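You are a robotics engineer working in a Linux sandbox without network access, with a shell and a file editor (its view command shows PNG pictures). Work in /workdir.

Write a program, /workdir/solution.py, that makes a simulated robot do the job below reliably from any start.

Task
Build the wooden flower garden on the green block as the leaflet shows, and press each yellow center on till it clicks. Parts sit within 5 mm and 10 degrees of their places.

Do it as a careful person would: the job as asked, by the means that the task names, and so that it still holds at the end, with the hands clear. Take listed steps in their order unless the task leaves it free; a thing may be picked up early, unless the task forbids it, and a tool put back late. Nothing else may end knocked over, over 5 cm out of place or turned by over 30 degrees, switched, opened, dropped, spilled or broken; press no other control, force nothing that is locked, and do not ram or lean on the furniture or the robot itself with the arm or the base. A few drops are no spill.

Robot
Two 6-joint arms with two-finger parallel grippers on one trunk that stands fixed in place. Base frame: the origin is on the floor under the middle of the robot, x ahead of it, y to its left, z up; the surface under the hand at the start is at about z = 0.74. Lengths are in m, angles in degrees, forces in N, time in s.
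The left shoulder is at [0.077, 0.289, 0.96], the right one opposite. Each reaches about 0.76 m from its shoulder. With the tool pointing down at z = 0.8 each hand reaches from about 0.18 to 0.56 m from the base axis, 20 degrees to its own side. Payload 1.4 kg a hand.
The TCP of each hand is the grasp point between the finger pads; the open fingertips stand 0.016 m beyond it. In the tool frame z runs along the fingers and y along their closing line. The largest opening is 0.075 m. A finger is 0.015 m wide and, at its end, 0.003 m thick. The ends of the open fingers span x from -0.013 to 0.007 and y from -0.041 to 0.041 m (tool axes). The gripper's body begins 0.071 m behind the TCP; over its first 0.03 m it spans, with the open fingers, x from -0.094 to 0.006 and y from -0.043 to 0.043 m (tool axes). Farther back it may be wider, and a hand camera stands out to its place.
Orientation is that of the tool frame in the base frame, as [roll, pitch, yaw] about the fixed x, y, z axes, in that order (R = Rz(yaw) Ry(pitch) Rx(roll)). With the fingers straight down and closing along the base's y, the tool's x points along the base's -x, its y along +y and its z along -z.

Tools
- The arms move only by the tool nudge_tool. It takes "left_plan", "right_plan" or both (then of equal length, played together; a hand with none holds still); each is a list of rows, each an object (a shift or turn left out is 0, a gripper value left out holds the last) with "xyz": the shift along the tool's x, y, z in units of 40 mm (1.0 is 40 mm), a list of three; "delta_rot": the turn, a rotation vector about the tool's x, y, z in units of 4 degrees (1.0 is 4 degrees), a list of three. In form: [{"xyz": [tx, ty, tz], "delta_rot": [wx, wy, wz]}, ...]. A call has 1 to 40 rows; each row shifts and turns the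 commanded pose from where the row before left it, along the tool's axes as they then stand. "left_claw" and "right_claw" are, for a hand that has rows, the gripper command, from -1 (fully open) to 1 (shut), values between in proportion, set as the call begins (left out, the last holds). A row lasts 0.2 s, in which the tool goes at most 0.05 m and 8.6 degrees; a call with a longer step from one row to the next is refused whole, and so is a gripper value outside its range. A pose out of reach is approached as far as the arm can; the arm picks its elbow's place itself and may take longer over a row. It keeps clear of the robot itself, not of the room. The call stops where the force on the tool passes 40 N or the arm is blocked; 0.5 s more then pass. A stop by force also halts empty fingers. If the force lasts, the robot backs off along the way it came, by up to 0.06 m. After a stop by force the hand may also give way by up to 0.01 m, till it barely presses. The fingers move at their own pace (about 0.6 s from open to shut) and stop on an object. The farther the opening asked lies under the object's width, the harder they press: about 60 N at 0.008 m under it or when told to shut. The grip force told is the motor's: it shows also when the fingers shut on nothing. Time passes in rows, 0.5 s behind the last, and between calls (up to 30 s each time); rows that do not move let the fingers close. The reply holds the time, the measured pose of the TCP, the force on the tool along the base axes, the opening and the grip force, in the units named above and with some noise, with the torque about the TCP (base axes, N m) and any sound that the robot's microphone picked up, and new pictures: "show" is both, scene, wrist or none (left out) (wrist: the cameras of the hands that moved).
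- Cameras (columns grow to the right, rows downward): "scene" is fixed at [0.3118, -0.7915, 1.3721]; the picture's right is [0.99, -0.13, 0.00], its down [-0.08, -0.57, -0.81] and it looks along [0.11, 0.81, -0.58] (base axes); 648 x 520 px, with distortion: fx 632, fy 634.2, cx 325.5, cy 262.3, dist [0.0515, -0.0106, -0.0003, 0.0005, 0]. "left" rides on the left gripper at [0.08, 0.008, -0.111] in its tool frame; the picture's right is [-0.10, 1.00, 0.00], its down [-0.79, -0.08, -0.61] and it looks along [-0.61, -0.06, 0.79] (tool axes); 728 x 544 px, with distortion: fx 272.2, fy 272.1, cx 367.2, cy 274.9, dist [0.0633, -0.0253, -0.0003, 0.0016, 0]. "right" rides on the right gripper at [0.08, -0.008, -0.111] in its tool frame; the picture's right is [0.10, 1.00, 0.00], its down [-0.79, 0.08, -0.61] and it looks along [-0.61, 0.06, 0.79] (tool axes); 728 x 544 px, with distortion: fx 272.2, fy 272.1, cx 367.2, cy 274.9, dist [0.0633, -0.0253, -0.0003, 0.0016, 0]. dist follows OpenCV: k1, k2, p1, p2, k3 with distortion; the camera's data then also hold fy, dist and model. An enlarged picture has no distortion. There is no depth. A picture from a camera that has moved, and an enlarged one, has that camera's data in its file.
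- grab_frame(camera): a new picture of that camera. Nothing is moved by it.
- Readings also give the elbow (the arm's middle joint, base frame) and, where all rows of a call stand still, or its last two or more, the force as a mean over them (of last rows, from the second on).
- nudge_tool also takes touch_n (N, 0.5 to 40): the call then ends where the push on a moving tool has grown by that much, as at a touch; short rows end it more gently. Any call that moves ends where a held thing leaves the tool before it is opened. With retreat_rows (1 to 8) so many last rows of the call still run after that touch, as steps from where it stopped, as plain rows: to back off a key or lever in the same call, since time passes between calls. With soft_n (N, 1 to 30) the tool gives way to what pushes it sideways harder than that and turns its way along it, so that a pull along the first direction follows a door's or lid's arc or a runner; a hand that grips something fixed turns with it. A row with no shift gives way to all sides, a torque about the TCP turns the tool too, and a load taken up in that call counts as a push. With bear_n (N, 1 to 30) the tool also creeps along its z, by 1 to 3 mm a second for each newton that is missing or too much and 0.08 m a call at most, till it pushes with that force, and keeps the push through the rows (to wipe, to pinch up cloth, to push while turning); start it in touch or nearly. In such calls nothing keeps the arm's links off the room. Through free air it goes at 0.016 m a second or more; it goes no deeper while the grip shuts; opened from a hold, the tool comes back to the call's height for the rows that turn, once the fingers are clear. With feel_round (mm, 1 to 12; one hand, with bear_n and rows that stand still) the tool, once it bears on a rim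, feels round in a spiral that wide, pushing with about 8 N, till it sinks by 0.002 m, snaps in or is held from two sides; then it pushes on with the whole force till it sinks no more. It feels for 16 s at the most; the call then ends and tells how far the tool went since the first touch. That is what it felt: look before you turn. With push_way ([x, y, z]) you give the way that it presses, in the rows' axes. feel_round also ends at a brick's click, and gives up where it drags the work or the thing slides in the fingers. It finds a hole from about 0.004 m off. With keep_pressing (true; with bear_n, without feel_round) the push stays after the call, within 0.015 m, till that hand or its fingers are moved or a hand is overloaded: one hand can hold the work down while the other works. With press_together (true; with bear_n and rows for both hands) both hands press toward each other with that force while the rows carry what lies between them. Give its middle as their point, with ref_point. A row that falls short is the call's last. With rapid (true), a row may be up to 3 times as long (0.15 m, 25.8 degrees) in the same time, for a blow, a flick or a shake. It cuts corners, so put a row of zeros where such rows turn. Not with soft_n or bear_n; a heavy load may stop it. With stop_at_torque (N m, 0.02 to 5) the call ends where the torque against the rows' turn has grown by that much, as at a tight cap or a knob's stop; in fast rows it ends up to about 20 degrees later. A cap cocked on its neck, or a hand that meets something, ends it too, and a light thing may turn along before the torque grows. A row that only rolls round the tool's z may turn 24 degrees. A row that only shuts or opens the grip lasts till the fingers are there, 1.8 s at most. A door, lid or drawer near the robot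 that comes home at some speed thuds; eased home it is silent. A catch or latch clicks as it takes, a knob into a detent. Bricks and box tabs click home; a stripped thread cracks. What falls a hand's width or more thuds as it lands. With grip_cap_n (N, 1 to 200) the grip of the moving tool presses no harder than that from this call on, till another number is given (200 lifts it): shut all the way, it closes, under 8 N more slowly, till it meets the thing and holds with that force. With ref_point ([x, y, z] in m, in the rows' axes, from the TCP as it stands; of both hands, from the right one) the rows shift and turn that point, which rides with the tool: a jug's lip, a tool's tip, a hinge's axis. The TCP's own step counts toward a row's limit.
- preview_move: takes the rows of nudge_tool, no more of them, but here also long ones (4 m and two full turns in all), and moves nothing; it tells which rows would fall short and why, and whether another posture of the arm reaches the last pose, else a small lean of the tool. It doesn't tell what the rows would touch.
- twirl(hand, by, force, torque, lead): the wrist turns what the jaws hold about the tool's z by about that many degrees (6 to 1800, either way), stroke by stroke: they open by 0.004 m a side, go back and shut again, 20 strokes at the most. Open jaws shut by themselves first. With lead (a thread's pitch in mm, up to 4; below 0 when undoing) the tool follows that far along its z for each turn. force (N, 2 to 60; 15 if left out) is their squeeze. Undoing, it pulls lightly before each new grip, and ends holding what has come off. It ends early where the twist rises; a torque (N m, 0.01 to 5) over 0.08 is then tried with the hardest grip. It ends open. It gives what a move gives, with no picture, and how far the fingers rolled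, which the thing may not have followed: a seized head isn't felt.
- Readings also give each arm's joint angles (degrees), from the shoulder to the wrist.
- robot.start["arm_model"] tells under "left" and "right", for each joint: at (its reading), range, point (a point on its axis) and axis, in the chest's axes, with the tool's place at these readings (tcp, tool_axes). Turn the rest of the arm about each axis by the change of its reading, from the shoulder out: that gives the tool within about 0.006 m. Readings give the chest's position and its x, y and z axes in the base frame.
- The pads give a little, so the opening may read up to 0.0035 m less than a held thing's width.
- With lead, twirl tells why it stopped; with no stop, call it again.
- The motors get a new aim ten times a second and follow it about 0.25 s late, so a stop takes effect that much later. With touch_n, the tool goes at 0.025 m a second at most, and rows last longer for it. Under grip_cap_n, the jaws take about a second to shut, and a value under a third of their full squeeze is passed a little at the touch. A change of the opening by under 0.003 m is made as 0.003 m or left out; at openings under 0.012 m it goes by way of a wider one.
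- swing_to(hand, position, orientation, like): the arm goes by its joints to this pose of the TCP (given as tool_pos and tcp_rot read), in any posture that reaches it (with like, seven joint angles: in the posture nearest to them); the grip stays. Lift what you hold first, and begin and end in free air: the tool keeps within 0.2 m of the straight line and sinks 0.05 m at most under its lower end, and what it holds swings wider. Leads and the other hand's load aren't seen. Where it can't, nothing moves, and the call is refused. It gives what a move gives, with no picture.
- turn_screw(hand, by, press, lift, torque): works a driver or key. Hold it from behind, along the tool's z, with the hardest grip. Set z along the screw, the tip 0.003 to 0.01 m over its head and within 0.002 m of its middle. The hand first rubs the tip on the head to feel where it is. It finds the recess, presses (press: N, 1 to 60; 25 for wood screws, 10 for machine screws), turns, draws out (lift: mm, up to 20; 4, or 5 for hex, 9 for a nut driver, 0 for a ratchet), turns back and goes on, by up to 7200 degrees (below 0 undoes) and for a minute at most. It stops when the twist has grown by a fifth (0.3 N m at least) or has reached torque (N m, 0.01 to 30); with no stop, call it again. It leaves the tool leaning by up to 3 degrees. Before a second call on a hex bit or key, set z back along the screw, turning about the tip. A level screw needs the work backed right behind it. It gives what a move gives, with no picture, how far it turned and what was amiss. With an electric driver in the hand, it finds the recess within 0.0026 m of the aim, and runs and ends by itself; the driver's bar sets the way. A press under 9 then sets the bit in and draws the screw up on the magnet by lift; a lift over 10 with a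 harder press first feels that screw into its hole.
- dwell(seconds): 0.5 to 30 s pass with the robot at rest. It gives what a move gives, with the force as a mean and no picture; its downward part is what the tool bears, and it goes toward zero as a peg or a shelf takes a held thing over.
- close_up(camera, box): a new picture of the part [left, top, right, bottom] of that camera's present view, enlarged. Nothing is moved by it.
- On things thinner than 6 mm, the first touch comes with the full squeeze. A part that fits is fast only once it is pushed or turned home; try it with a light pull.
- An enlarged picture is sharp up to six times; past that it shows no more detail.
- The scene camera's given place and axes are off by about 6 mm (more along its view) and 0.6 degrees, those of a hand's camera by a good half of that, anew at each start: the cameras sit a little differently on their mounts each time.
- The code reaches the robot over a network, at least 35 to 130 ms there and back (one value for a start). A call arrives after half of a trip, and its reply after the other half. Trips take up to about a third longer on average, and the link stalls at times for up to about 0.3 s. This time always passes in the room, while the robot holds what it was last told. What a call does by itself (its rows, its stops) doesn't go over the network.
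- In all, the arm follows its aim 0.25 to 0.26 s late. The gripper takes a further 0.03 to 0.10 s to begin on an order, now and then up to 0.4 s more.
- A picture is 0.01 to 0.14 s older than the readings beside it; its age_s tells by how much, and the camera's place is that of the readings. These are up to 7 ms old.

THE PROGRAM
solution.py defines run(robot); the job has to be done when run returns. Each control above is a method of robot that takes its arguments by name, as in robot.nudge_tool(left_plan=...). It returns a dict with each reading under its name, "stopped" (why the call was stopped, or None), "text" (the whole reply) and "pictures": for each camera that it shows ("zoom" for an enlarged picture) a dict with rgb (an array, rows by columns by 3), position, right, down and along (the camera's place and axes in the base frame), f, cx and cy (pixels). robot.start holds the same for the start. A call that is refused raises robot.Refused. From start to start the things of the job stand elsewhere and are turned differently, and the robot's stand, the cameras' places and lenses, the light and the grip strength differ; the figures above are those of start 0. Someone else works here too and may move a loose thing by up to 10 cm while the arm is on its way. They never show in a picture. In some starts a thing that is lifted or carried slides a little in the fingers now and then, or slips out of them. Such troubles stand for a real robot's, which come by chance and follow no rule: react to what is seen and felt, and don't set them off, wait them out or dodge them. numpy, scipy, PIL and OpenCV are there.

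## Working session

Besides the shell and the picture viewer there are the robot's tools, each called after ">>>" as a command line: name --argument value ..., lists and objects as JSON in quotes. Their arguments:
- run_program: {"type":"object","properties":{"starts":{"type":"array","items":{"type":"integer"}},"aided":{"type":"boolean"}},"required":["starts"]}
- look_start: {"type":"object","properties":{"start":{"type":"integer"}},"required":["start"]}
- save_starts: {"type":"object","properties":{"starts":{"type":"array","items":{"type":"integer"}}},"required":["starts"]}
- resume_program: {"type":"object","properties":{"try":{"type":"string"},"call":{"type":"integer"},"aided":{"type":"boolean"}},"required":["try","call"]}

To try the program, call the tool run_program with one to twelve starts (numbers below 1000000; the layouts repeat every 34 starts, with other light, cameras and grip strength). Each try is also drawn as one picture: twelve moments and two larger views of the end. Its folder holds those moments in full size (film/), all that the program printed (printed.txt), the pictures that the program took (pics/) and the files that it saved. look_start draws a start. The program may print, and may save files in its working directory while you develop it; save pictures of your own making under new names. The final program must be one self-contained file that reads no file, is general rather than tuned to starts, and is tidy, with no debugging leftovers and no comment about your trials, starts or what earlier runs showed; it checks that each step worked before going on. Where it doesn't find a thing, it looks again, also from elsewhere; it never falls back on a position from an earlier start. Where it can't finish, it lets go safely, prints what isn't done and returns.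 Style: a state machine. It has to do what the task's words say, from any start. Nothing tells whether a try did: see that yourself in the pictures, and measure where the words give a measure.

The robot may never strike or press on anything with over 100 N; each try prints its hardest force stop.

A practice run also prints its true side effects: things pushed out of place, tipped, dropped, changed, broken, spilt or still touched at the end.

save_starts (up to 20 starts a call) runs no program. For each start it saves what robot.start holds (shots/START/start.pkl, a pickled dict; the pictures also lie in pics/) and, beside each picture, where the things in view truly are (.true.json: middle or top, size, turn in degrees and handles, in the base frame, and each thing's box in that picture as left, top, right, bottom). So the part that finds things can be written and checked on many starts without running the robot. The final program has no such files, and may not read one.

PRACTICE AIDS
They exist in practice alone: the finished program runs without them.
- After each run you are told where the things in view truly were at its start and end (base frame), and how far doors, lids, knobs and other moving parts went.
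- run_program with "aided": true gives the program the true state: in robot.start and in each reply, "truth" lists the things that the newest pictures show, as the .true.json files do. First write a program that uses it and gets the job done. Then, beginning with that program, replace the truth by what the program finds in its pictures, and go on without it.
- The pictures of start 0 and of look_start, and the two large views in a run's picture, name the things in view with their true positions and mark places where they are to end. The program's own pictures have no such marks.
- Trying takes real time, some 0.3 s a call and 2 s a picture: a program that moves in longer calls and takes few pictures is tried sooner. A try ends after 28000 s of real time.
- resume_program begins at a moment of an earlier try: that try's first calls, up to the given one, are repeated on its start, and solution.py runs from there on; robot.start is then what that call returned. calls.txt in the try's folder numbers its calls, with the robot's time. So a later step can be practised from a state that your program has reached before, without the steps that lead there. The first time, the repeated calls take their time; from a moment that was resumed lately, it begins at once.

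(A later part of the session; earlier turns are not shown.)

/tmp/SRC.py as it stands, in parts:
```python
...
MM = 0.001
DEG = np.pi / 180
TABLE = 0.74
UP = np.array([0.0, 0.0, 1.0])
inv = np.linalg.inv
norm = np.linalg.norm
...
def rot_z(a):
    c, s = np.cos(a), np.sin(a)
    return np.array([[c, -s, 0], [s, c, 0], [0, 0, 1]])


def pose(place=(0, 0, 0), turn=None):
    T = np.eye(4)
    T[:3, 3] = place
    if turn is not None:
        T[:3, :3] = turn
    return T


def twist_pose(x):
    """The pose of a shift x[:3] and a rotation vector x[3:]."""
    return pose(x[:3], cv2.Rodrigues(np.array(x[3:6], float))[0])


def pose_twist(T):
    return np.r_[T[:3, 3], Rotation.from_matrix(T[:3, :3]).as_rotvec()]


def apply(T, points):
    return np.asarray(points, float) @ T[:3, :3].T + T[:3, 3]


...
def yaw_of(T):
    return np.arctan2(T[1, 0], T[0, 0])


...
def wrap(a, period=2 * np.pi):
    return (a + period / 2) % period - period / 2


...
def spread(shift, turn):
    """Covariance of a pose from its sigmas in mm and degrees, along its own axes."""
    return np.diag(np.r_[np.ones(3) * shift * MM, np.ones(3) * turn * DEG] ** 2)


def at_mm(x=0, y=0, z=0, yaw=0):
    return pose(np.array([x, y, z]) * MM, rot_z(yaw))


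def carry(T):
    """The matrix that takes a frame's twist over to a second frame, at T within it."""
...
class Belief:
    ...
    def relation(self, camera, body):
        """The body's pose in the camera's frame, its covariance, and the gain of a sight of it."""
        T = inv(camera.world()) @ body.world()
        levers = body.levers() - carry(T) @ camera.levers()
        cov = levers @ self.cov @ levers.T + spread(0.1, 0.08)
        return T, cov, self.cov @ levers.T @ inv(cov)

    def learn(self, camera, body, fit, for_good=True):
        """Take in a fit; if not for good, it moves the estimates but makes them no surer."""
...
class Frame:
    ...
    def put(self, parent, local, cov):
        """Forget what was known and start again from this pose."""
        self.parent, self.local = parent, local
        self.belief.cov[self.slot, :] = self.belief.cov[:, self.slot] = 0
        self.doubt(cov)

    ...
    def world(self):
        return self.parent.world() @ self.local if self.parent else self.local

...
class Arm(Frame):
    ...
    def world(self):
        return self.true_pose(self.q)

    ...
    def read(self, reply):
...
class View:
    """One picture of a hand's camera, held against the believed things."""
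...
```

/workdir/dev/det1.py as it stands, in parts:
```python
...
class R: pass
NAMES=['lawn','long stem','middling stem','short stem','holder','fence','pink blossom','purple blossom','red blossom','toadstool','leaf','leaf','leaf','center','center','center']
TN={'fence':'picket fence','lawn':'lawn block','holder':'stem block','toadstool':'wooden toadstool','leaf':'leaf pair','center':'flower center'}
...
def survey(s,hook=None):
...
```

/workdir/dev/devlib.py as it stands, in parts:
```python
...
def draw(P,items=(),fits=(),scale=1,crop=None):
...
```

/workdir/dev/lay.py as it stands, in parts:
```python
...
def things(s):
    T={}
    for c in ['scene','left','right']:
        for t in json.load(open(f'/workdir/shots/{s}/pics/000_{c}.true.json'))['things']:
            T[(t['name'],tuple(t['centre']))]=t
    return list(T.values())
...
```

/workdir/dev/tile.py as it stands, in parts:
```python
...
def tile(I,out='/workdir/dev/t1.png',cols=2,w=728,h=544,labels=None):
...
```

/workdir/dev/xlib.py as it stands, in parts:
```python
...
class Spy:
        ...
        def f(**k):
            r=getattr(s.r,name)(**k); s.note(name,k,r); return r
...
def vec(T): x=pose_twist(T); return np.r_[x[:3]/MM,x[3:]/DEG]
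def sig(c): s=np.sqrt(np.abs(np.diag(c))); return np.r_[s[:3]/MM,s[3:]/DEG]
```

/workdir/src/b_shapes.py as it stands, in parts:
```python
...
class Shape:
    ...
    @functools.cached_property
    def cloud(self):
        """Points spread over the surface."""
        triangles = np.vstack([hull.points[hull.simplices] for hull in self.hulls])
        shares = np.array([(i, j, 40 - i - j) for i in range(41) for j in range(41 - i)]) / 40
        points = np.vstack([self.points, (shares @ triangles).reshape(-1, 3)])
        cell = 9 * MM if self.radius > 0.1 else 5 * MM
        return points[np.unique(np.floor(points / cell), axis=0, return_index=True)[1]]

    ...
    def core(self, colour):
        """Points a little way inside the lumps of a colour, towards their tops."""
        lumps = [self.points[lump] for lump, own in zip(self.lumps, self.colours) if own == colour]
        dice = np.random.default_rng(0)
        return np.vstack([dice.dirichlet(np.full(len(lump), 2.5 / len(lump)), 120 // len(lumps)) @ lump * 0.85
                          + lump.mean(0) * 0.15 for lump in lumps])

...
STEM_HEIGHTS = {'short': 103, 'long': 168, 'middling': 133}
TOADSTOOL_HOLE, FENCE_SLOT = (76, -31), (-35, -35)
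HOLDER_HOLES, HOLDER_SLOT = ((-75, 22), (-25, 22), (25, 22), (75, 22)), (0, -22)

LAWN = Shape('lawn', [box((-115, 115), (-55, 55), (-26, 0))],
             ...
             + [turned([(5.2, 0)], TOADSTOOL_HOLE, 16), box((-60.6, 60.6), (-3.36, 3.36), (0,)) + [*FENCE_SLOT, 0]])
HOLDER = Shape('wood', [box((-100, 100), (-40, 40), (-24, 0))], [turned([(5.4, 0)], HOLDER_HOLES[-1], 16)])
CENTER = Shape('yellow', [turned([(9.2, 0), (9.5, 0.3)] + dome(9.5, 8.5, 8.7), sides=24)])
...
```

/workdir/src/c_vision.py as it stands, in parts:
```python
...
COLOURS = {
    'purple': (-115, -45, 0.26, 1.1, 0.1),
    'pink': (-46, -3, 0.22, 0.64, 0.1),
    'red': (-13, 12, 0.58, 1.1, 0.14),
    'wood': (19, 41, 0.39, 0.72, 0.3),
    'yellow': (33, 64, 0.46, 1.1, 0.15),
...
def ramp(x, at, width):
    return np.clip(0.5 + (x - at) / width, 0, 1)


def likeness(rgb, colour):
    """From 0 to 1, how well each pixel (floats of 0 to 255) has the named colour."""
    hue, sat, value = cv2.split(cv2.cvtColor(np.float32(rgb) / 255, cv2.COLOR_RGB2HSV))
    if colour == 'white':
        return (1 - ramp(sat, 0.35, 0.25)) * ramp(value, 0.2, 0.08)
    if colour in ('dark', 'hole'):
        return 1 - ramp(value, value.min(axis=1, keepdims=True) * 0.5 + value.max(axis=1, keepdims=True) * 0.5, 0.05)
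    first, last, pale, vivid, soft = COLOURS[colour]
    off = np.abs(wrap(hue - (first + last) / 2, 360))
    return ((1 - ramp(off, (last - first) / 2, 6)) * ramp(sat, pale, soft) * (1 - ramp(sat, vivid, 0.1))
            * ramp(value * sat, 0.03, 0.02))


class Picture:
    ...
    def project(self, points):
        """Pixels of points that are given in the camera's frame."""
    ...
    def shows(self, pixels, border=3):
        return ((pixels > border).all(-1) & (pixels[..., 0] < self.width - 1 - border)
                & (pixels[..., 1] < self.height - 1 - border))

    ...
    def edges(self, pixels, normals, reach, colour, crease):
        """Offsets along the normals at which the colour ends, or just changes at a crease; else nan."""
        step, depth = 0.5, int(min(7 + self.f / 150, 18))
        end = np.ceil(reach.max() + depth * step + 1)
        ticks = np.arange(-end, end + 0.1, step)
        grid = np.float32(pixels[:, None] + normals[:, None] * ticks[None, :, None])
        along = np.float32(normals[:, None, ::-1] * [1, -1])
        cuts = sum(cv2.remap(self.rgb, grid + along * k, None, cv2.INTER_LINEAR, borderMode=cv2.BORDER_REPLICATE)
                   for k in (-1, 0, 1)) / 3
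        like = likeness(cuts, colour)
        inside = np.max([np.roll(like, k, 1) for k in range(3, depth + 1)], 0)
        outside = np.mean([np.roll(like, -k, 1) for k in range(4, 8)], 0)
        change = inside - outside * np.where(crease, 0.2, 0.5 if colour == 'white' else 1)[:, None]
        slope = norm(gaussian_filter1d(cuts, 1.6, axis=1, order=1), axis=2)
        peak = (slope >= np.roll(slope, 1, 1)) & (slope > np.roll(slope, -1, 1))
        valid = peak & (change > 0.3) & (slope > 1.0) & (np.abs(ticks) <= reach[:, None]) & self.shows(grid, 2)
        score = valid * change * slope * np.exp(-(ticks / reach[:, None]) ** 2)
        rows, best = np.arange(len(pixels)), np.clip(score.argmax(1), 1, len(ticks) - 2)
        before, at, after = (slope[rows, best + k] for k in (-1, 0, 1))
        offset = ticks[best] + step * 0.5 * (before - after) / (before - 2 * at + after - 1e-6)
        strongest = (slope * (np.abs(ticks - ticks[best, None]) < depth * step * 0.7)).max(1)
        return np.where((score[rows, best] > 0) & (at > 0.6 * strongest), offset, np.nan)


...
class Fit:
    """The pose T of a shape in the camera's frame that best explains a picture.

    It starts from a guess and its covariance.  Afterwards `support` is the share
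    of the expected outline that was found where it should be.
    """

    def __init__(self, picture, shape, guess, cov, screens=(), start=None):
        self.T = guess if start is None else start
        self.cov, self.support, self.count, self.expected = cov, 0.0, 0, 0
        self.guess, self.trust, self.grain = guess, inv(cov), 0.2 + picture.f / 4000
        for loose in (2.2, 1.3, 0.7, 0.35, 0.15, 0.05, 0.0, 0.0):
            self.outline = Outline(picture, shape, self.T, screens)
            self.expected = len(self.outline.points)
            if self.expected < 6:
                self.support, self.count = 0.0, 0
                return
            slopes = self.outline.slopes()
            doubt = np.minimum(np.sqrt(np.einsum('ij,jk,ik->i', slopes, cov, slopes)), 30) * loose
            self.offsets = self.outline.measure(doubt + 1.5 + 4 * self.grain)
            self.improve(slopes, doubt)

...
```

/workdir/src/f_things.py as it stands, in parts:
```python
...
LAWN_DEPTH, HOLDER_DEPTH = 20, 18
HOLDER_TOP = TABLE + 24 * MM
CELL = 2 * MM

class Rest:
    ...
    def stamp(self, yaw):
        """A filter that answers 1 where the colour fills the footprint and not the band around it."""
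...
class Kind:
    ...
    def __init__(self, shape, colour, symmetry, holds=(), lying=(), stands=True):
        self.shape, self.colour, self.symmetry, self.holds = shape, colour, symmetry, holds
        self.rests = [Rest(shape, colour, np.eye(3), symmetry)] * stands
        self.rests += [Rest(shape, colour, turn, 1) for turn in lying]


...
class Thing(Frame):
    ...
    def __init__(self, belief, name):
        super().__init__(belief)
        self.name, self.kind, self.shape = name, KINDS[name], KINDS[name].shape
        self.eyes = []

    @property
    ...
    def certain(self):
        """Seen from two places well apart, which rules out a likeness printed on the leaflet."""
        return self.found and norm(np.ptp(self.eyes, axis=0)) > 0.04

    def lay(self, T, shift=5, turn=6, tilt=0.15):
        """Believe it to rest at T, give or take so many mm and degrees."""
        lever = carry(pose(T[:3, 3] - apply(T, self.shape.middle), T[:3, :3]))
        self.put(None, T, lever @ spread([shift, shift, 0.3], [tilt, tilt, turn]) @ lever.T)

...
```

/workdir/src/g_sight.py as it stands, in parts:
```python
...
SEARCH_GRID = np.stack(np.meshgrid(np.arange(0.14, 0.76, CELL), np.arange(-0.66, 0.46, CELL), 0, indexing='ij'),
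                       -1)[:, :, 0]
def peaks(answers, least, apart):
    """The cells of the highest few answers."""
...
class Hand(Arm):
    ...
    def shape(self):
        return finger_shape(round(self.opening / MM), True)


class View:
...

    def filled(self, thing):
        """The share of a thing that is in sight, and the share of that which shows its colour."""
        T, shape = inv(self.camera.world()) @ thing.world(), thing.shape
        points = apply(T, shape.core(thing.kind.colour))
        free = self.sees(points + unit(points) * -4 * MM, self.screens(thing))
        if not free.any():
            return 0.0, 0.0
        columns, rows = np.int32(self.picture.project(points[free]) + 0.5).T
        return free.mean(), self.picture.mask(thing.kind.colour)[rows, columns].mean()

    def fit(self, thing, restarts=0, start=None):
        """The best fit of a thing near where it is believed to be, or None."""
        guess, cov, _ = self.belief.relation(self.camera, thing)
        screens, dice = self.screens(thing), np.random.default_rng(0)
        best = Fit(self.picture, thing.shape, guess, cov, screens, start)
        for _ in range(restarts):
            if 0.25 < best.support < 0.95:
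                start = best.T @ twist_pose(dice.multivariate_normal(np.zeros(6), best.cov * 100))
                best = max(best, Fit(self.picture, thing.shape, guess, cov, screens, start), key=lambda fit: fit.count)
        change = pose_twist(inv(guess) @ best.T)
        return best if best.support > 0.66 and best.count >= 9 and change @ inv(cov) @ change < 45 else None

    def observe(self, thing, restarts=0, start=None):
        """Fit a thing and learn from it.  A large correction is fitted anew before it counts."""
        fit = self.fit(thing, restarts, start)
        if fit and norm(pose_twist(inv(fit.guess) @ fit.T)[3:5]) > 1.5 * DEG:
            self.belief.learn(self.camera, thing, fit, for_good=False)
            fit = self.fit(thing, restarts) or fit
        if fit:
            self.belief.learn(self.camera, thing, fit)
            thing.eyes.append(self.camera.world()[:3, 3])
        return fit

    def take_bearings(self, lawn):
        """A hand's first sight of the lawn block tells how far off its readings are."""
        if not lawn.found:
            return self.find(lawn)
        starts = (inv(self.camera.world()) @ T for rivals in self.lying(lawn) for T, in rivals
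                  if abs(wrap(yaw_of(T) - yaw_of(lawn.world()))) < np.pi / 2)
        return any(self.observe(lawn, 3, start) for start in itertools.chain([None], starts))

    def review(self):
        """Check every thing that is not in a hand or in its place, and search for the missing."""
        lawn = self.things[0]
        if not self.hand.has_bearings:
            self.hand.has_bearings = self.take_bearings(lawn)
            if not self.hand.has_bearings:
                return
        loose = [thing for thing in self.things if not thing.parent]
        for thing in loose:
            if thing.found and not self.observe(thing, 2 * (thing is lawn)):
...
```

View /workdir/dev/t1.png

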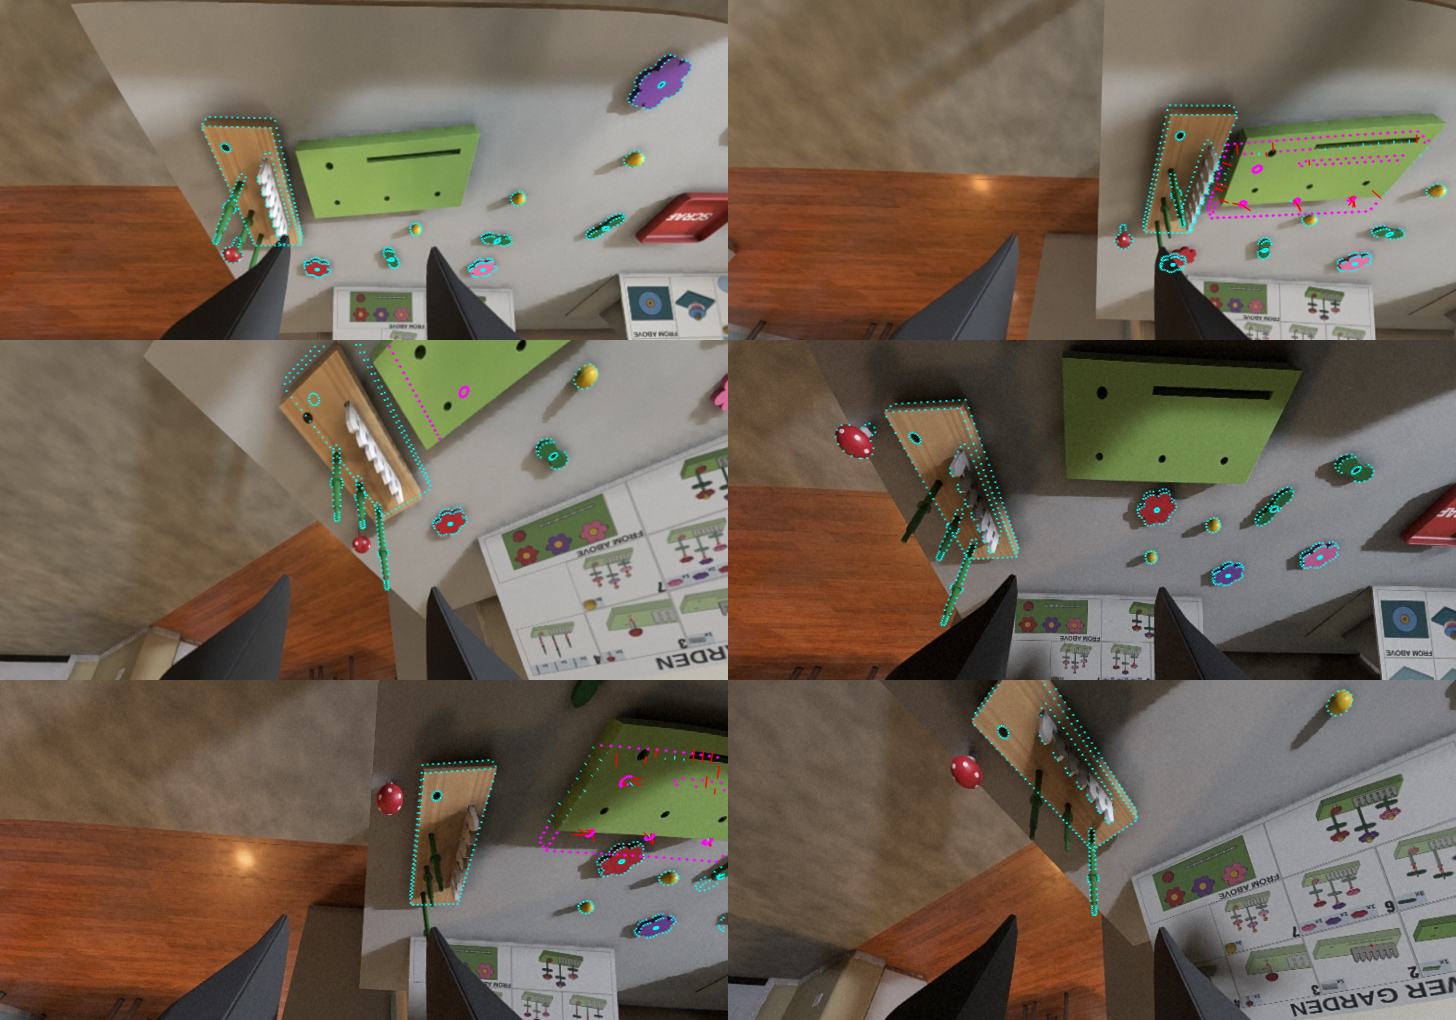

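```bash
cd /workdir; python3 - <<'E'
p='src/b_shapes.py'; s=open(p).read()
s=s.replace("HOLDER_HOLES, HOLDER_SLOT = ((-75, 22), (-25, 22), (25, 22), (75, 22)), (0, -22)\n","HOLDER_PLACES = {'fence': (0, -22), 'long stem': (-75, 22), 'short stem': (-25, 22), 'middling stem': (25, 22)}\n").replace("HOLDER_HOLES[-1]","(75, 22)")
open(p,'w').write(s)
p='src/c_vision.py'; s=open(p).read()
s=s.replace('''    It starts from a guess and its covariance.  Afterwards `support` is the share
    of the expected outline that was found where it should be.
''','''    It weighs in a guess and its covariance, and searches no wider than the covariance
    `scope`.  Afterwards `support` is the share of the outline found where it should be.
''').replace("screens=(), start=None):\n        self.T = guess if","screens=(), start=None, scope=None):\n        self.T = guess if")
s=s.replace('''            doubt = np.minimum(np.sqrt(np.einsum('ij,jk,ik->i', slopes, cov, slopes)), 30) * loose
''','''            doubts = [np.einsum('ij,jk,ik->i', slopes, limit, slopes) for limit in (cov, scope) if limit is not None]
            doubt = np.minimum(np.sqrt(np.min(doubts, 0)), 30) * loose
''')
open(p,'w').write(s)
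p='src/f_things.py'; s=open(p).read()
a=s.index("    def lay(self"); b=s.index("    def cloud")
s=s[:a]+'''    def lay(self, T, shift=60, turn=25):
        """Believe it to lie on the table at T, give or take so many mm and degrees."""
        lever = carry(pose(T[:3, 3] - apply(T, self.shape.middle), T[:3, :3]))
        self.put(None, T, lever @ spread([shift, shift, 0.3], [0.15, 0.15, turn]) @ lever.T)

'''+s[b:]
s=s.replace("HOLDER_TOP = TABLE + 24 * MM\n","").replace("        self.eyes = []\n","        self.eyes, self.placed = [], False\n")
open(p,'w').write(s)
p='src/g_sight.py'; s=open(p).read()
a=s.index("    def fit(self")
s=s[:a]+'''    def fit(self, thing, restarts=0, start=None):
        """The best fit of a thing near where it is believed to be, or near a start.  None if it is poor."""
        guess, cov, _ = self.belief.relation(self.camera, thing)
        scope = None if start is None else spread(3 + 40 * thing.shape.radius, 4)
        screens, dice = self.screens(thing), np.random.default_rng(0)
        best = Fit(self.picture, thing.shape, guess, cov, screens, start, scope)
        for _ in range(restarts):
            if 0.25 < best.support < 0.95:
                start = best.T @ twist_pose(dice.multivariate_normal(np.zeros(6), best.cov * 100))
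                other = Fit(self.picture, thing.shape, guess, cov, screens, start, best.cov * 400)
                best = max(best, other, key=lambda fit: fit.count)
        change = pose_twist(inv(guess) @ best.T)
        good = best.support > thing.kind.support and best.count >= 9 and change @ inv(cov) @ change < 45
        return best if good else None

    def observe(self, thing, restarts=0, start=None):
        """Fit a thing and learn from it.  A large correction is fitted anew before it counts."""
        fit = self.fit(thing, restarts, start)
        if fit and norm(pose_twist(inv(fit.guess) @ fit.T)[3:5]) > 1.5 * DEG:
            self.belief.learn(self.camera, thing, fit, for_good=False)
            fit = self.fit(thing, restarts, fit.T) or fit
        if fit:
            self.belief.learn(self.camera, thing, fit)
            thing.eyes.append(self.camera.world()[:3, 3])
        return fit

    def guesses(self, thing):
        """Sets of rival poses on the table where a thing's colour has the form of its footprint."""
        picture, back = self.picture, inv(self.camera.world())
        mask = np.float32(picture.mask(thing.kind.colour))
        for other in self.things:
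            if other.found and other is not thing and other.kind.colour == thing.kind.colour:
                pixels = picture.project(apply(back @ other.world(), other.shape.points))
                for lump in other.shape.lumps:
                    cv2.fillConvexPoly(mask, cv2.convexHull(np.int32(np.clip(pixels[lump], -3000, 3000))), 0)
        for rest in thing.kind.rests:
            grid = apply(back, SEARCH_GRID + rest.height * UP)
            above = cv2.remap(mask, np.float32(picture.project(grid)), None, cv2.INTER_LINEAR) * (grid[..., 2] > 0.03)
            answers = np.array([cv2.filter2D(above, -1, rest.stamp(yaw), borderType=cv2.BORDER_CONSTANT)
                                for yaw in rest.yaws])
            for cell in peaks(answers.max(0), 0.42 if thing.name != 'holder' else 0.3, rest.reach):
                yaw = rest.yaws[answers[:, cell[0], cell[1]].argmax()]
                yield [pose(SEARCH_GRID[cell], rot_z(yaw + flip)) @ rest.T
                       for flip in ((0, np.pi) if rest.symmetry == 1 else (0,))]

    def merit(self, thing, fit):
        """How well the picture bears a fit out.  The holder is known best by the stems that stand in it."""
        if not fit or thing.name != 'holder':
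            return fit.count * fit.support if fit else 0
        posts = [(*HOLDER_PLACES[name + ' stem'], z) for name in STEM_HEIGHTS for z in range(6, 50, 4)]
        pixels = self.picture.project(apply(fit.T, np.array(posts) * MM))
        columns, rows = np.int32(pixels[self.picture.shows(pixels)] + 0.5).T
        return fit.count * (0.3 + self.picture.mask('green')[rows, columns].sum() / len(posts))

    def find(self, thing):
        """Search for a thing whose place is not known."""
        back, holder = inv(self.camera.world()), self.things[1]
        if thing.name in HOLDER_PLACES and holder.found:
            play = spread(0.6, [1.2, 0.3, 0.5] if thing.name == 'fence' else 2.5)
            thing.put(holder, at_mm(*HOLDER_PLACES[thing.name], -HOLDER_DEPTH), play)
            if self.filled(thing)[1] > 0.3 and self.observe(thing, 2):
                return True
        for rivals in self.guesses(thing):
            fits = []
            for T in rivals:
                thing.lay(T)
                fits.append(self.fit(thing, 3, back @ T))
            best = np.argmax([self.merit(thing, fit) for fit in fits])
            if fits[best]:
                sight, coloured = self.filled(thing, fits[best].T)
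                thing.lay(rivals[best])
                if sight > 0.6 and coloured > thing.kind.support - 0.15 and self.observe(thing, 0, fits[best].T):
                    return True
        return False

    def take_bearings(self, lawn):
        """A hand's first sight of the lawn block tells how far off its readings are."""
        if not lawn.found:
            return self.find(lawn)
        starts = (inv(self.camera.world()) @ T for rivals in self.guesses(lawn) for T in rivals
                  if abs(wrap(yaw_of(T) - yaw_of(lawn.world()))) < np.pi / 2)
        return any(self.observe(lawn, 3, start) for start in itertools.chain([None], starts))

    def review(self):
        """Check every thing that is not in a hand or in its place, and search for the missing."""
        lawn = self.things[0]
        if not self.hand.has_bearings:
            self.hand.has_bearings = self.take_bearings(lawn)
            if not self.hand.has_bearings:
                return
        loose = [thing for thing in self.things if not thing.placed and not isinstance(thing.parent, Hand)]
        for thing in loose:
            if thing.found and not self.observe(thing, 2 * (thing is lawn)):
                sight, coloured = self.filled(thing)
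                if sight > 0.6 and coloured < 0.3 or sight > 0.8 and not thing.certain:
                    thing.eyes = []
        for thing in loose:
            if not thing.found:
                self.find(thing)
'''
s=s.replace('''    def filled(self, thing):''','''    def filled(self, thing, T=None):''').replace('''        T, shape = inv(self.camera.world()) @ thing.world(), thing.shape
        points = apply(T, shape.core(thing.kind.colour))''','''        T = inv(self.camera.world()) @ thing.world() if T is None else T
        points = apply(T, thing.shape.core(thing.kind.colour))''')
open(p,'w').write(s)
p='src/f_things.py'; s=open(p).read()
s=s.replace("self.shape, self.colour, self.symmetry, self.holds = shape, colour, symmetry, holds\n","self.shape, self.colour, self.symmetry, self.holds = shape, colour, symmetry, holds\n        self.support = 0.5 if colour in ('wood', 'white') else 0.68\n")
open(p,'w').write(s)
E
sed -i "s/NAMES=\['lawn','long stem','middling stem','short stem','holder',/NAMES=['lawn','holder','long stem','middling stem','short stem',/" dev/det1.py
cat > dev/det.sh <<'E'
export OMP_NUM_THREADS=1; python3 dev/det1.py 0 1 5 7 8 10 > /tmp/a.txt 2>&1 &  python3 dev/det1.py 13 16 17 20 26 33 > /tmp/b.txt 2>&1; wait; cat /tmp/a.txt /tmp/b.txt
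E
sh dev/det.sh
```

```text
0 11s gauge 9 0.6 sho:- 
     ????.????.?????? ###...#?#.?###?# ###?.?#?#??###?# ###?.?#?######?# ###???#?######?# ###?.?########## ####?########### ####?###########
1 11s gauge 3 1.4 hol:30/180 lon:- mid:- sho:- fen:- lea:- lea:- 
     ................ ??....?????..??? ##....#?????.##? ##....##????.##? ##....##??#?.##? ##....###?#??### ##....#####??### ##....#####??###
5 11s gauge 14 -3.2 pin:3/0 pur:3/0 lea:4/0 lea:3/0 cen:3/0 cen:4/0 
     ?????????.?????? ##?.###?#??####? ###?###?#.?####? ###?#####?###### ###?############ ################ ################ ################
7 14s gauge 3 1.4 sho:- red:3/0 
     ????????..?????? ###..###??#####? ###??####?###### ###??####?###### #########?###### ################ ####.########### ####.###########
8 15s gauge 8 0.8 cen:3/0 
     ?.....?.?.??.??? #????.#?#.##?#?# ####.?###?####?# ####.?########## ####??########## ####?########### ################ ################
10 14s gauge 16 -0.2 pin:3/0 lea:- 
     ??.?.???..??.??? ##?..?##?.?#.#?# ###??####.?#.#?# #########?##.### #########.##.### #########?##?### ############?### ############?###
13 13s gauge 26 0.7  
     ?.....?????????. #????.#######?#? ##.##?#######?#? ##.##?#######?## ##?##########?## ##?############# ################ ################
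16 10s gauge 10 1.2 mid:- sho:- lea:3/0 cen:3/0 
     ???.????????.??? ###..#######?#?# ###..#########?# ###..########### ###.?########### ###..########### ###?.########### ###?.###########
17 11s gauge 6 1.5  
     ???????????????? ####?#####?##### ##########?##### ################ ################ ################ ################ ################
20 14s gauge 5 0.5 lon:- sho:- 
     ?.....???.?????. #?.???###?#####? ##...##########? ##...##########? ##???##########? ###?.########### ##.#?########### ##.#?###########
26 11s gauge 9 -0.0 mid:- sho:- pin:3/0 cen:3/0 
     ???.???????????? ###...####?#?#?# ###..?####?###?# ###..?########?# ###.?#########?# ###.?########### ###?.########### ###?.###########
33 15s gauge 7 -1.4 mid:- sho:- pin:3/1 toa:- lea:- cen:- 
     ???.????????.??. ##?.##?##?#?.##. ###.##?##.#?.##. ###.#####.##.##. ###.#####.##.##. ###..####.##?##. ###..####.##?##. ###..####.##?##.
```

```bash
cd /workdir; cat > dev/t.py <<'E'
from det1 import *
ims=[]
old=View.review
def rv(v):
    old(v); hd=v.things[1]; rv.n+=1
    if hd.found and rv.n in(1,3,5):
        fits=[]
        for t in v.things[2:6]:
            if not t.found: t.put(hd,at_mm(*HOLDER_PLACES[t.name],-HOLDER_DEPTH),spread(.6,2.5))
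            g,c,_=v.belief.relation(v.camera,t); f=Fit(v.picture,t.shape,g,c,v.screens(t)); fits.append(f)
        print(['%d %.2f %d'%(t.found,f.support,f.count) for t,f in zip(v.things[2:6],fits)])
        p=v.picture.project(apply(inv(v.camera.world())@hd.world(),[0,.02,.04])); p=np.clip(p,[100,100],[628,444])
        ims.append(draw(v.picture,[],fits,2,[p[0]-100,p[1]-100,p[0]+100,p[1]+100]))
    if rv.n==5: raise StopIteration
View.review=rv
for s in(0,16,26,33):
    rv.n=0
    try: survey(s)
    except StopIteration: pass
tile(ims,cols=4,w=400,h=400)
E
rm -f dev/t1.png; python3 dev/t.py
```

```text
['1 0.88 38', '1 0.88 30', '0 0.08 2', '1 0.89 34']
['1 0.98 42', '1 0.87 26', '0 0.25 6', '1 0.82 27']
['1 0.97 39', '1 0.00 0', '1 0.77 10', '1 1.00 6']
['1 0.78 31', '0 0.47 16', '1 0.81 21', '1 0.96 23']
['1 0.77 33', '0 0.06 2', '0 0.48 12', '1 0.96 23']
['1 0.84 36', '0 0.47 16', '1 0.84 21', '1 1.00 22']
['1 0.92 35', '0 0.31 10', '1 0.77 20', '1 0.87 26']
['1 0.78 32', '0 0.29 9', '0 0.50 13', '1 0.93 25']
['1 0.95 41', '0 0.64 21', '1 0.69 18', '1 0.96 23']
['1 0.90 36', '0 0.38 12', '1 0.84 21', '1 0.92 22']
['1 0.76 31', '0 0.37 10', '1 0.83 19', '1 0.88 21']
['1 0.86 37', '0 0.55 6', '1 0.71 15', '1 0.86 12']
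```

View /workdir/dev/t1.png

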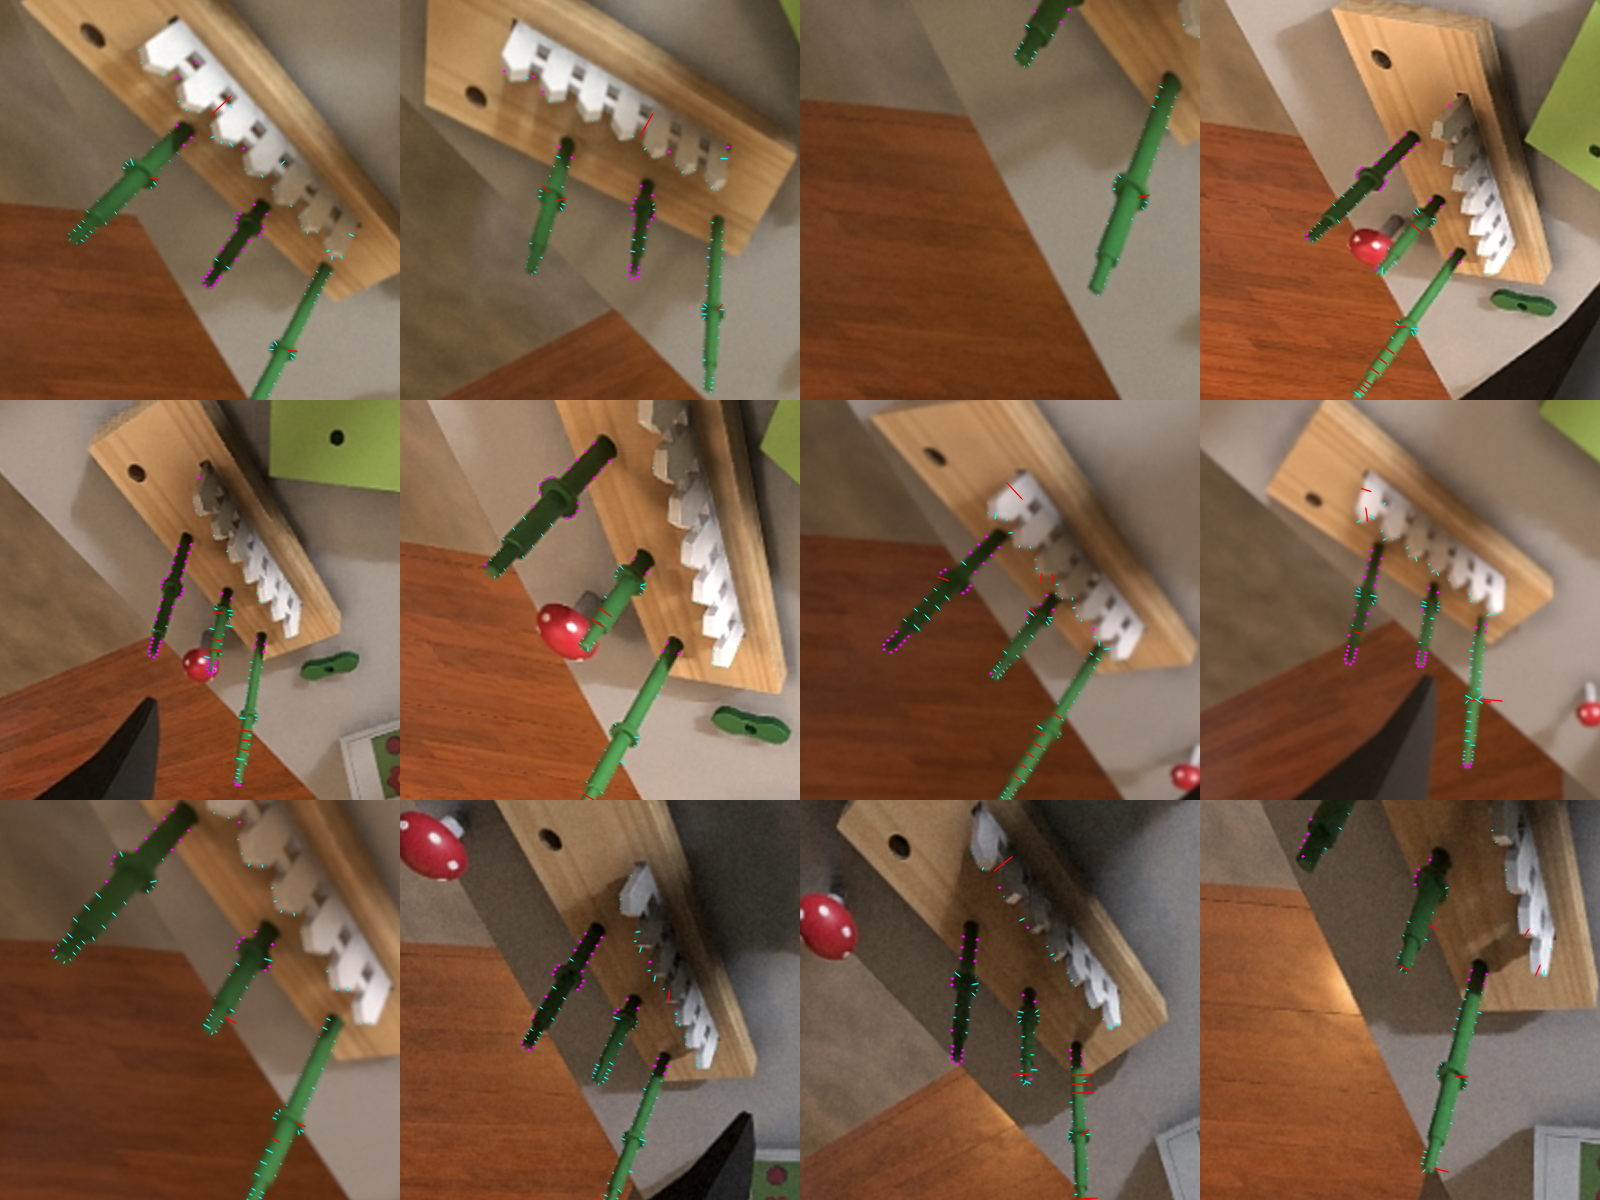

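```bash
cd /workdir; python3 - <<'E'
p='src/c_vision.py'; s=open(p).read()
s=s.replace('''    first, last, pale, vivid, soft = COLOURS[colour]
''','''    first, last, pale, vivid, soft = COLOURS[colour]
    if colour == 'green':  # deep shade turns it olive
        first = first - 34 * (1 - ramp(value, 0.27, 0.16))
''').replace("ramp(value * sat, 0.03, 0.02))","ramp(value * sat, 0.022, 0.016))")
s=s.replace('''        change = inside - outside *''','''        if colour == 'green':  # the lawn behind a green part is much the lighter
            light = cuts.sum(2) + 10
            outside *= 1 - ramp(np.roll(light, -5, 1) / np.roll(light, 5, 1), 1.35, 0.3)
        change = inside - outside *''')
open(p,'w').write(s)
p='src/f_things.py'; s=open(p).read()
s=s.replace("return self.found and norm(np.ptp(self.eyes, axis=0)) > 0.04","return self.found and (self.parent is not None or norm(np.ptp(self.eyes, axis=0)) > 0.04)")
s=s.replace("self.eyes, self.placed = [], False","self.eyes, self.placed, self.packed = [], False, name in HOLDER_PLACES")
open(p,'w').write(s)
p='src/g_sight.py'; s=open(p).read()
a=s.index("        if not fit or thing.name != 'holder':"); b=s.index("    def find(self")
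s=s[:a]+'''        stems = [other.name for other in self.things if other.packed and 'stem' in other.name]
        if not fit or thing.name != 'holder' or not stems:
            return fit.count * fit.support if fit else 0
        posts = [(*HOLDER_PLACES[name], z) for name in stems for z in range(6, 50, 4)]
        pixels = self.picture.project(apply(fit.T, np.array(posts) * MM))
        columns, rows = np.int32(pixels[self.picture.shows(pixels)] + 0.5).T
        return fit.count * (self.picture.mask('green')[rows, columns].sum() / len(posts) - 0.3)

'''+s[b:]
s=s.replace("if thing.name in HOLDER_PLACES and holder.found:","if thing.packed and holder.found:")
s=s.replace('''            best = np.argmax([self.merit(thing, fit) for fit in fits])
            if fits[best]:''','''            merits = [self.merit(thing, fit) for fit in fits]
            best = np.argmax(merits)
            if merits[best] > 0:''')
open(p,'w').write(s)
E
sh dev/det.sh
```

```text
0 9s gauge 9 0.6  
     ??####???.?????? #######?#.?###?# #######?#??###?# #######?######?# #######?######?# ################ ################ ################
1 15s gauge 2 1.2 hol:- lon:- mid:- sho:- fen:- toa:- lea:- lea:- 
     ................ ?.....???.?..??? #.....#??.??.##? #.....##?.??.##? #.....##?.#?.##? #.....###.#??### #.....###?#??### #.....###?#??###
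5 14s gauge 15 -3.7 hol:- lon:- mid:- sho:- fen:17/0 pur:17/0 red:19/1 toa:- lea:20/0 cen:- cen:3/0 cen:3/0 
     ??####?????????? ??#..#?????????? #?...##??.??##?? #?#.####??#????# #?############## #?...####.??##?? #?...####.###?#? #?...####.###.##
7 10s gauge 3 1.4 red:3/0 
     ??####??..?????? ########??#####? #########?###### #########?###### #########?###### ################ ################ ################
8 12s gauge 7 0.8 cen:3/0 
     ?.....?.?.??.??? #?###.#?#.##?#?# #########?####?# ################ ################ ################ ################ ################
10 11s gauge 17 -0.3 pin:3/0 lea:- 
     ??.#.#??..??.??? ####.###??#?.#?# ###########?.#?# ############.### ############.### ############?### ############?### ############?###
13 11s gauge 26 0.8  
     ?.....?????????. #?###.#######?#? #############?#? #############?## #############?## ################ ################ ################
16 9s gauge 12 1.4 lea:3/0 cen:3/0 
     ??####??????.??? ############?#?# ##############?# ################ ################ ################ ################ ################
17 9s gauge 6 1.5  
     ??####?????????? ##########?##### ##########?##### ################ ################ ################ ################ ################
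20 11s gauge 7 0.5  
     ?.....???.?????. #?.######?#####? ##.############? ##.############? ###############? ################ ################ ################
26 10s gauge 7 -0.1 pin:3/0 cen:3/0 
     ??####?????????? #########??#?#?# ##########?###?# ##############?# ##############?# ################ ################ ################
33 13s gauge 7 -1.3 pin:3/1 toa:- lea:- cen:- 
     ??####??????.??. ######?##?#?.##. ######?##.#?.##. #########.##.##. #########.##.##. #########.##?##. #########?##?##. #########?##?##.
```

```bash
cd /workdir; cat > dev/t.py <<'E'
from det1 import *
old=Belief.learn
def ln(B,cam,b,fit,for_good=True):
    T,c,_=B.relation(cam,b); ch=pose_twist(inv(T)@fit.T)
    if getattr(b,'name','') in('lawn','holder','fence') or ch@inv(c)@ch>12: print('  ',b.name,for_good,'%.2f %d chi %.0f'%(fit.support,fit.count,ch@inv(c)@ch),vec(inv(T)@fit.T),sig(fit.cov))
    old(B,cam,b,fit,for_good)
Belief.learn=ln
n=[0]
def hook(v):
    print('view',v.hand.errors[:6]/DEG,v.hand.errors[18:21]/MM); n[0]+=1
    if n[0]==3: raise SystemExit
survey(5,hook)
E
python3 dev/t.py
```

```text
   lawn False 0.98 236 chi 5 [ -2.51   8.50 -13.82  -3.74  -2.57  -1.42] [ 0.29  0.47  0.75  0.26  0.40  0.23]
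   lawn True 0.99 238 chi 0 [-0.49  0.34  2.32 -0.16 -0.15 -0.08] [ 0.28  0.47  0.75  0.26  0.39  0.23]
   lawn True 0.99 238 chi 0 [-0.00 -0.02  0.03 -0.02 -0.02 -0.01] [ 0.21  0.34  0.54  0.19  0.29  0.17]
   holder True 0.85 94 chi 1 [-2.59 -0.50  0.54  0.22 -0.15  0.68] [ 0.51  0.41  0.91  0.26  0.21  0.13]
   fence True 1.00 17 chi 0 [-0.17 -0.12  0.20 -0.07 -0.06  0.09] [ 0.73  0.60  0.89  0.58  0.32  0.27]
view [ 0.03 -0.87 -0.63 -3.22 -1.08  0.45] [-0.44 -0.38 -4.39]
   fence True 0.72 18 chi 1 [ 4.62  2.75 -3.71  0.28 -0.52 -0.03] [ 1.26  1.10  1.70  0.74  0.39  0.24]
   lawn True 0.98 195 chi 4 [-4.26  2.13 -3.77  0.07 -0.88 -0.38] [ 0.59  0.54  0.80  0.20  0.15  0.12]
view [-0.29  0.60 -1.00 -3.23 -1.85  0.37] [-0.64 -0.62 -3.37]
   lawn True 1.00 80 chi 25 [ 6.00  4.22 -0.55  0.30 -0.51 -0.13] [ 0.14  0.36  0.66  0.19  0.18  0.12]
   fence True 0.83 19 chi 1 [-0.33 -0.32 -0.08 -0.11 -0.08  0.16] [ 0.51  0.57  0.68  0.56  0.28  0.18]
view [ 0.64  0.32 -1.14 -2.97 -1.60  0.91] [-0.25  0.78 -5.08]
```

```bash
cd /workdir; cat > dev/t.py <<'E'
from det1 import *
import det1
det1.NAMES[:]=['lawn','holder']
old=Belief.learn; out=[]
def ln(B,cam,b,fit,for_good=True):
    T,c,_=B.relation(cam,b); ch=pose_twist(inv(T)@fit.T)
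    if getattr(b,'name','')=='lawn': out.append('%.0f'%(ch@inv(c)@ch)+('' if for_good else "'"))
    old(B,cam,b,fit,for_good)
Belief.learn=ln
of=View.find
View.find=lambda v,t: of(v,t) if t.name=='lawn' else False
for s in(0,1,5,7,8,10,13,16,17,20,26,33):
    out.clear(); B,H,TH,_=survey(s,lambda v:out.append('|')); print(s,' '.join(out),H['right'].errors[:6]/DEG,np.r_[H['right'].errors[18:21]/MM,H['right'].errors[21:]/DEG])
det1.NAMES[:]=['lawn','holder','long stem','middling stem','short stem','fence','pink blossom','purple blossom','red blossom','toadstool','leaf','leaf','leaf','center','center','center']
View.find=of; ims=[]; orv=View.review
def rv(v):
    fits=[]
    for t in v.things[:2]:
        if t.found:
            g,c,_=v.belief.relation(v.camera,t); f=Fit(v.picture,t.shape,g,c,v.screens(t)); fits.append(f); print(t.name,'%.2f'%f.support,f.count,sig(c))
    ims.append(draw(v.picture,[(x.shape,inv(v.camera.world())@x.world()) for x in v.things if x.found],fits)[:340]); orv(v)
View.review=rv
survey(5); tile(ims[1:7],cols=2,w=728,h=340)
E
rm -f dev/t1.png; python3 dev/t.py
```

```text
0 1' 0 0 | 2 | 1 | 1 | 0 | 1' 0 0 | 1 | 2 | [-0.11  0.39 -0.92 -1.22 -0.14 -0.37] [ 0.02 -0.82 -0.28 -0.02 -0.57 -0.03]
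1 | 0 0 | 2 | | | 5' 0 0 | 1 | | [-0.31 -0.68  0.85  1.13 -0.59 -0.47] [ 1.41 -0.44 -0.12 -0.10 -0.41 -0.05]
5 5' 0 0 | 11 | 0 | 1 | 1 | 2 1 | 3 | 7 | [-0.08  0.23 -1.06 -2.88 -1.27  4.09] [-1.85 -1.26 -2.79 -0.33 -0.79 -0.02]
7 1 0 | 4 | 1 | 0 | 0 | 9' 0 0 | 2 | 1 | [-1.39 -0.10  0.69  1.17 -1.03 -1.47] [ 3.56 -0.07  0.47  0.14 -0.65 -0.23]
8 3' 0 0 | 1 | 1 | 0 | 1 | 10' 0 0 | 7 | 5 | [-1.24 -0.05  0.66  2.44 -0.08 -0.79] [ 2.00 -4.90  2.23  0.13 -0.30 -0.20]
10 5' 0 0 | 1 | 3 | 2 | 1 | 2 0 | 3 | 2 | [-1.01  0.10  1.25  3.29  0.06 -0.06] [ 0.69 -1.42  2.43  0.40 -0.28 -0.17]
13 13' 0 0 | 23' 8 | 8 | | 5 | 9' 0 0 | 1 | | [-1.91 -0.44  0.03  3.12 -0.61 -2.47] [ 2.38  0.46  4.14 -0.25  1.01 -0.31]
16 3' 0 0 | 3 | 0 | 1 | 0 | 11' 0 0 | 12 | 2 | [ 0.64 -0.02  0.53  0.88  2.10 -1.29] [-0.07  3.69  0.50 -0.01 -0.68  0.10]
17 3' 0 0 | 2 | 2 | 0 | 1 | 3' 0 0 | 3 | 2 | [ 0.55 -0.19  0.87  1.61  2.19 -1.10] [ 0.05  1.69  0.15  0.03 -0.40  0.08]
20 1' 0 0 | 5 | 0 | 0 | 0 | 10' 0 0 | 2 | 3 | [-1.94  0.21  0.98  1.71 -0.01  0.24] [ 2.73 -2.41  0.87  0.24 -0.98 -0.32]
26 1' 0 0 | 2 | 1 | 1 | 1 | 4' 0 0 | 2 | 5 | [ 0.54  0.14 -0.67 -0.97 -1.75 -0.26] [-1.34 -2.27 -0.21 -0.08 -0.51  0.08]
33 3' 0 0 | 2 | | | | 8' 0 0 | 1 | 2 | [ 0.88 -0.19 -0.82 -2.43  0.03  1.50] [-2.13 -0.98 -2.30 -0.30 -0.39  0.14]
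lawn 0.25 43 [ 5.88  6.44  4.09  0.58  0.62  0.24]
holder 0.46 42 [ 6.46  6.03  3.79  0.62  0.58  0.25]
lawn 1.00 80 [ 1.52  1.72  1.06  0.29  0.25  0.25]
holder 0.54 62 [ 1.63  1.53  1.03  0.27  0.27  0.24]
lawn 0.00 0 [ 1.55  1.71  1.31  0.26  0.26  0.20]
holder 0.33 15 [ 1.75  1.52  1.39  0.27  0.26  0.24]
lawn 0.24 24 [ 1.05  1.22  0.71  0.22  0.20  0.21]
holder 0.30 21 [ 1.13  1.10  0.79  0.22  0.21  0.21]
lawn 1.00 216 [ 17.74  21.50  20.31   2.27   2.19   2.25]
holder 0.33 18 [ 26.51  18.71  27.48   2.09   2.37   2.25]
lawn 0.99 248 [ 1.68  1.74  1.72  0.24  0.26  0.21]
holder 0.42 37 [ 2.06  1.81  2.24  0.30  0.27  0.26]
lawn 0.99 154 [ 1.78  1.94  2.03  0.29  0.28  0.19]
holder 0.43 10 [ 2.24  1.85  2.72  0.31  0.31  0.25]
```

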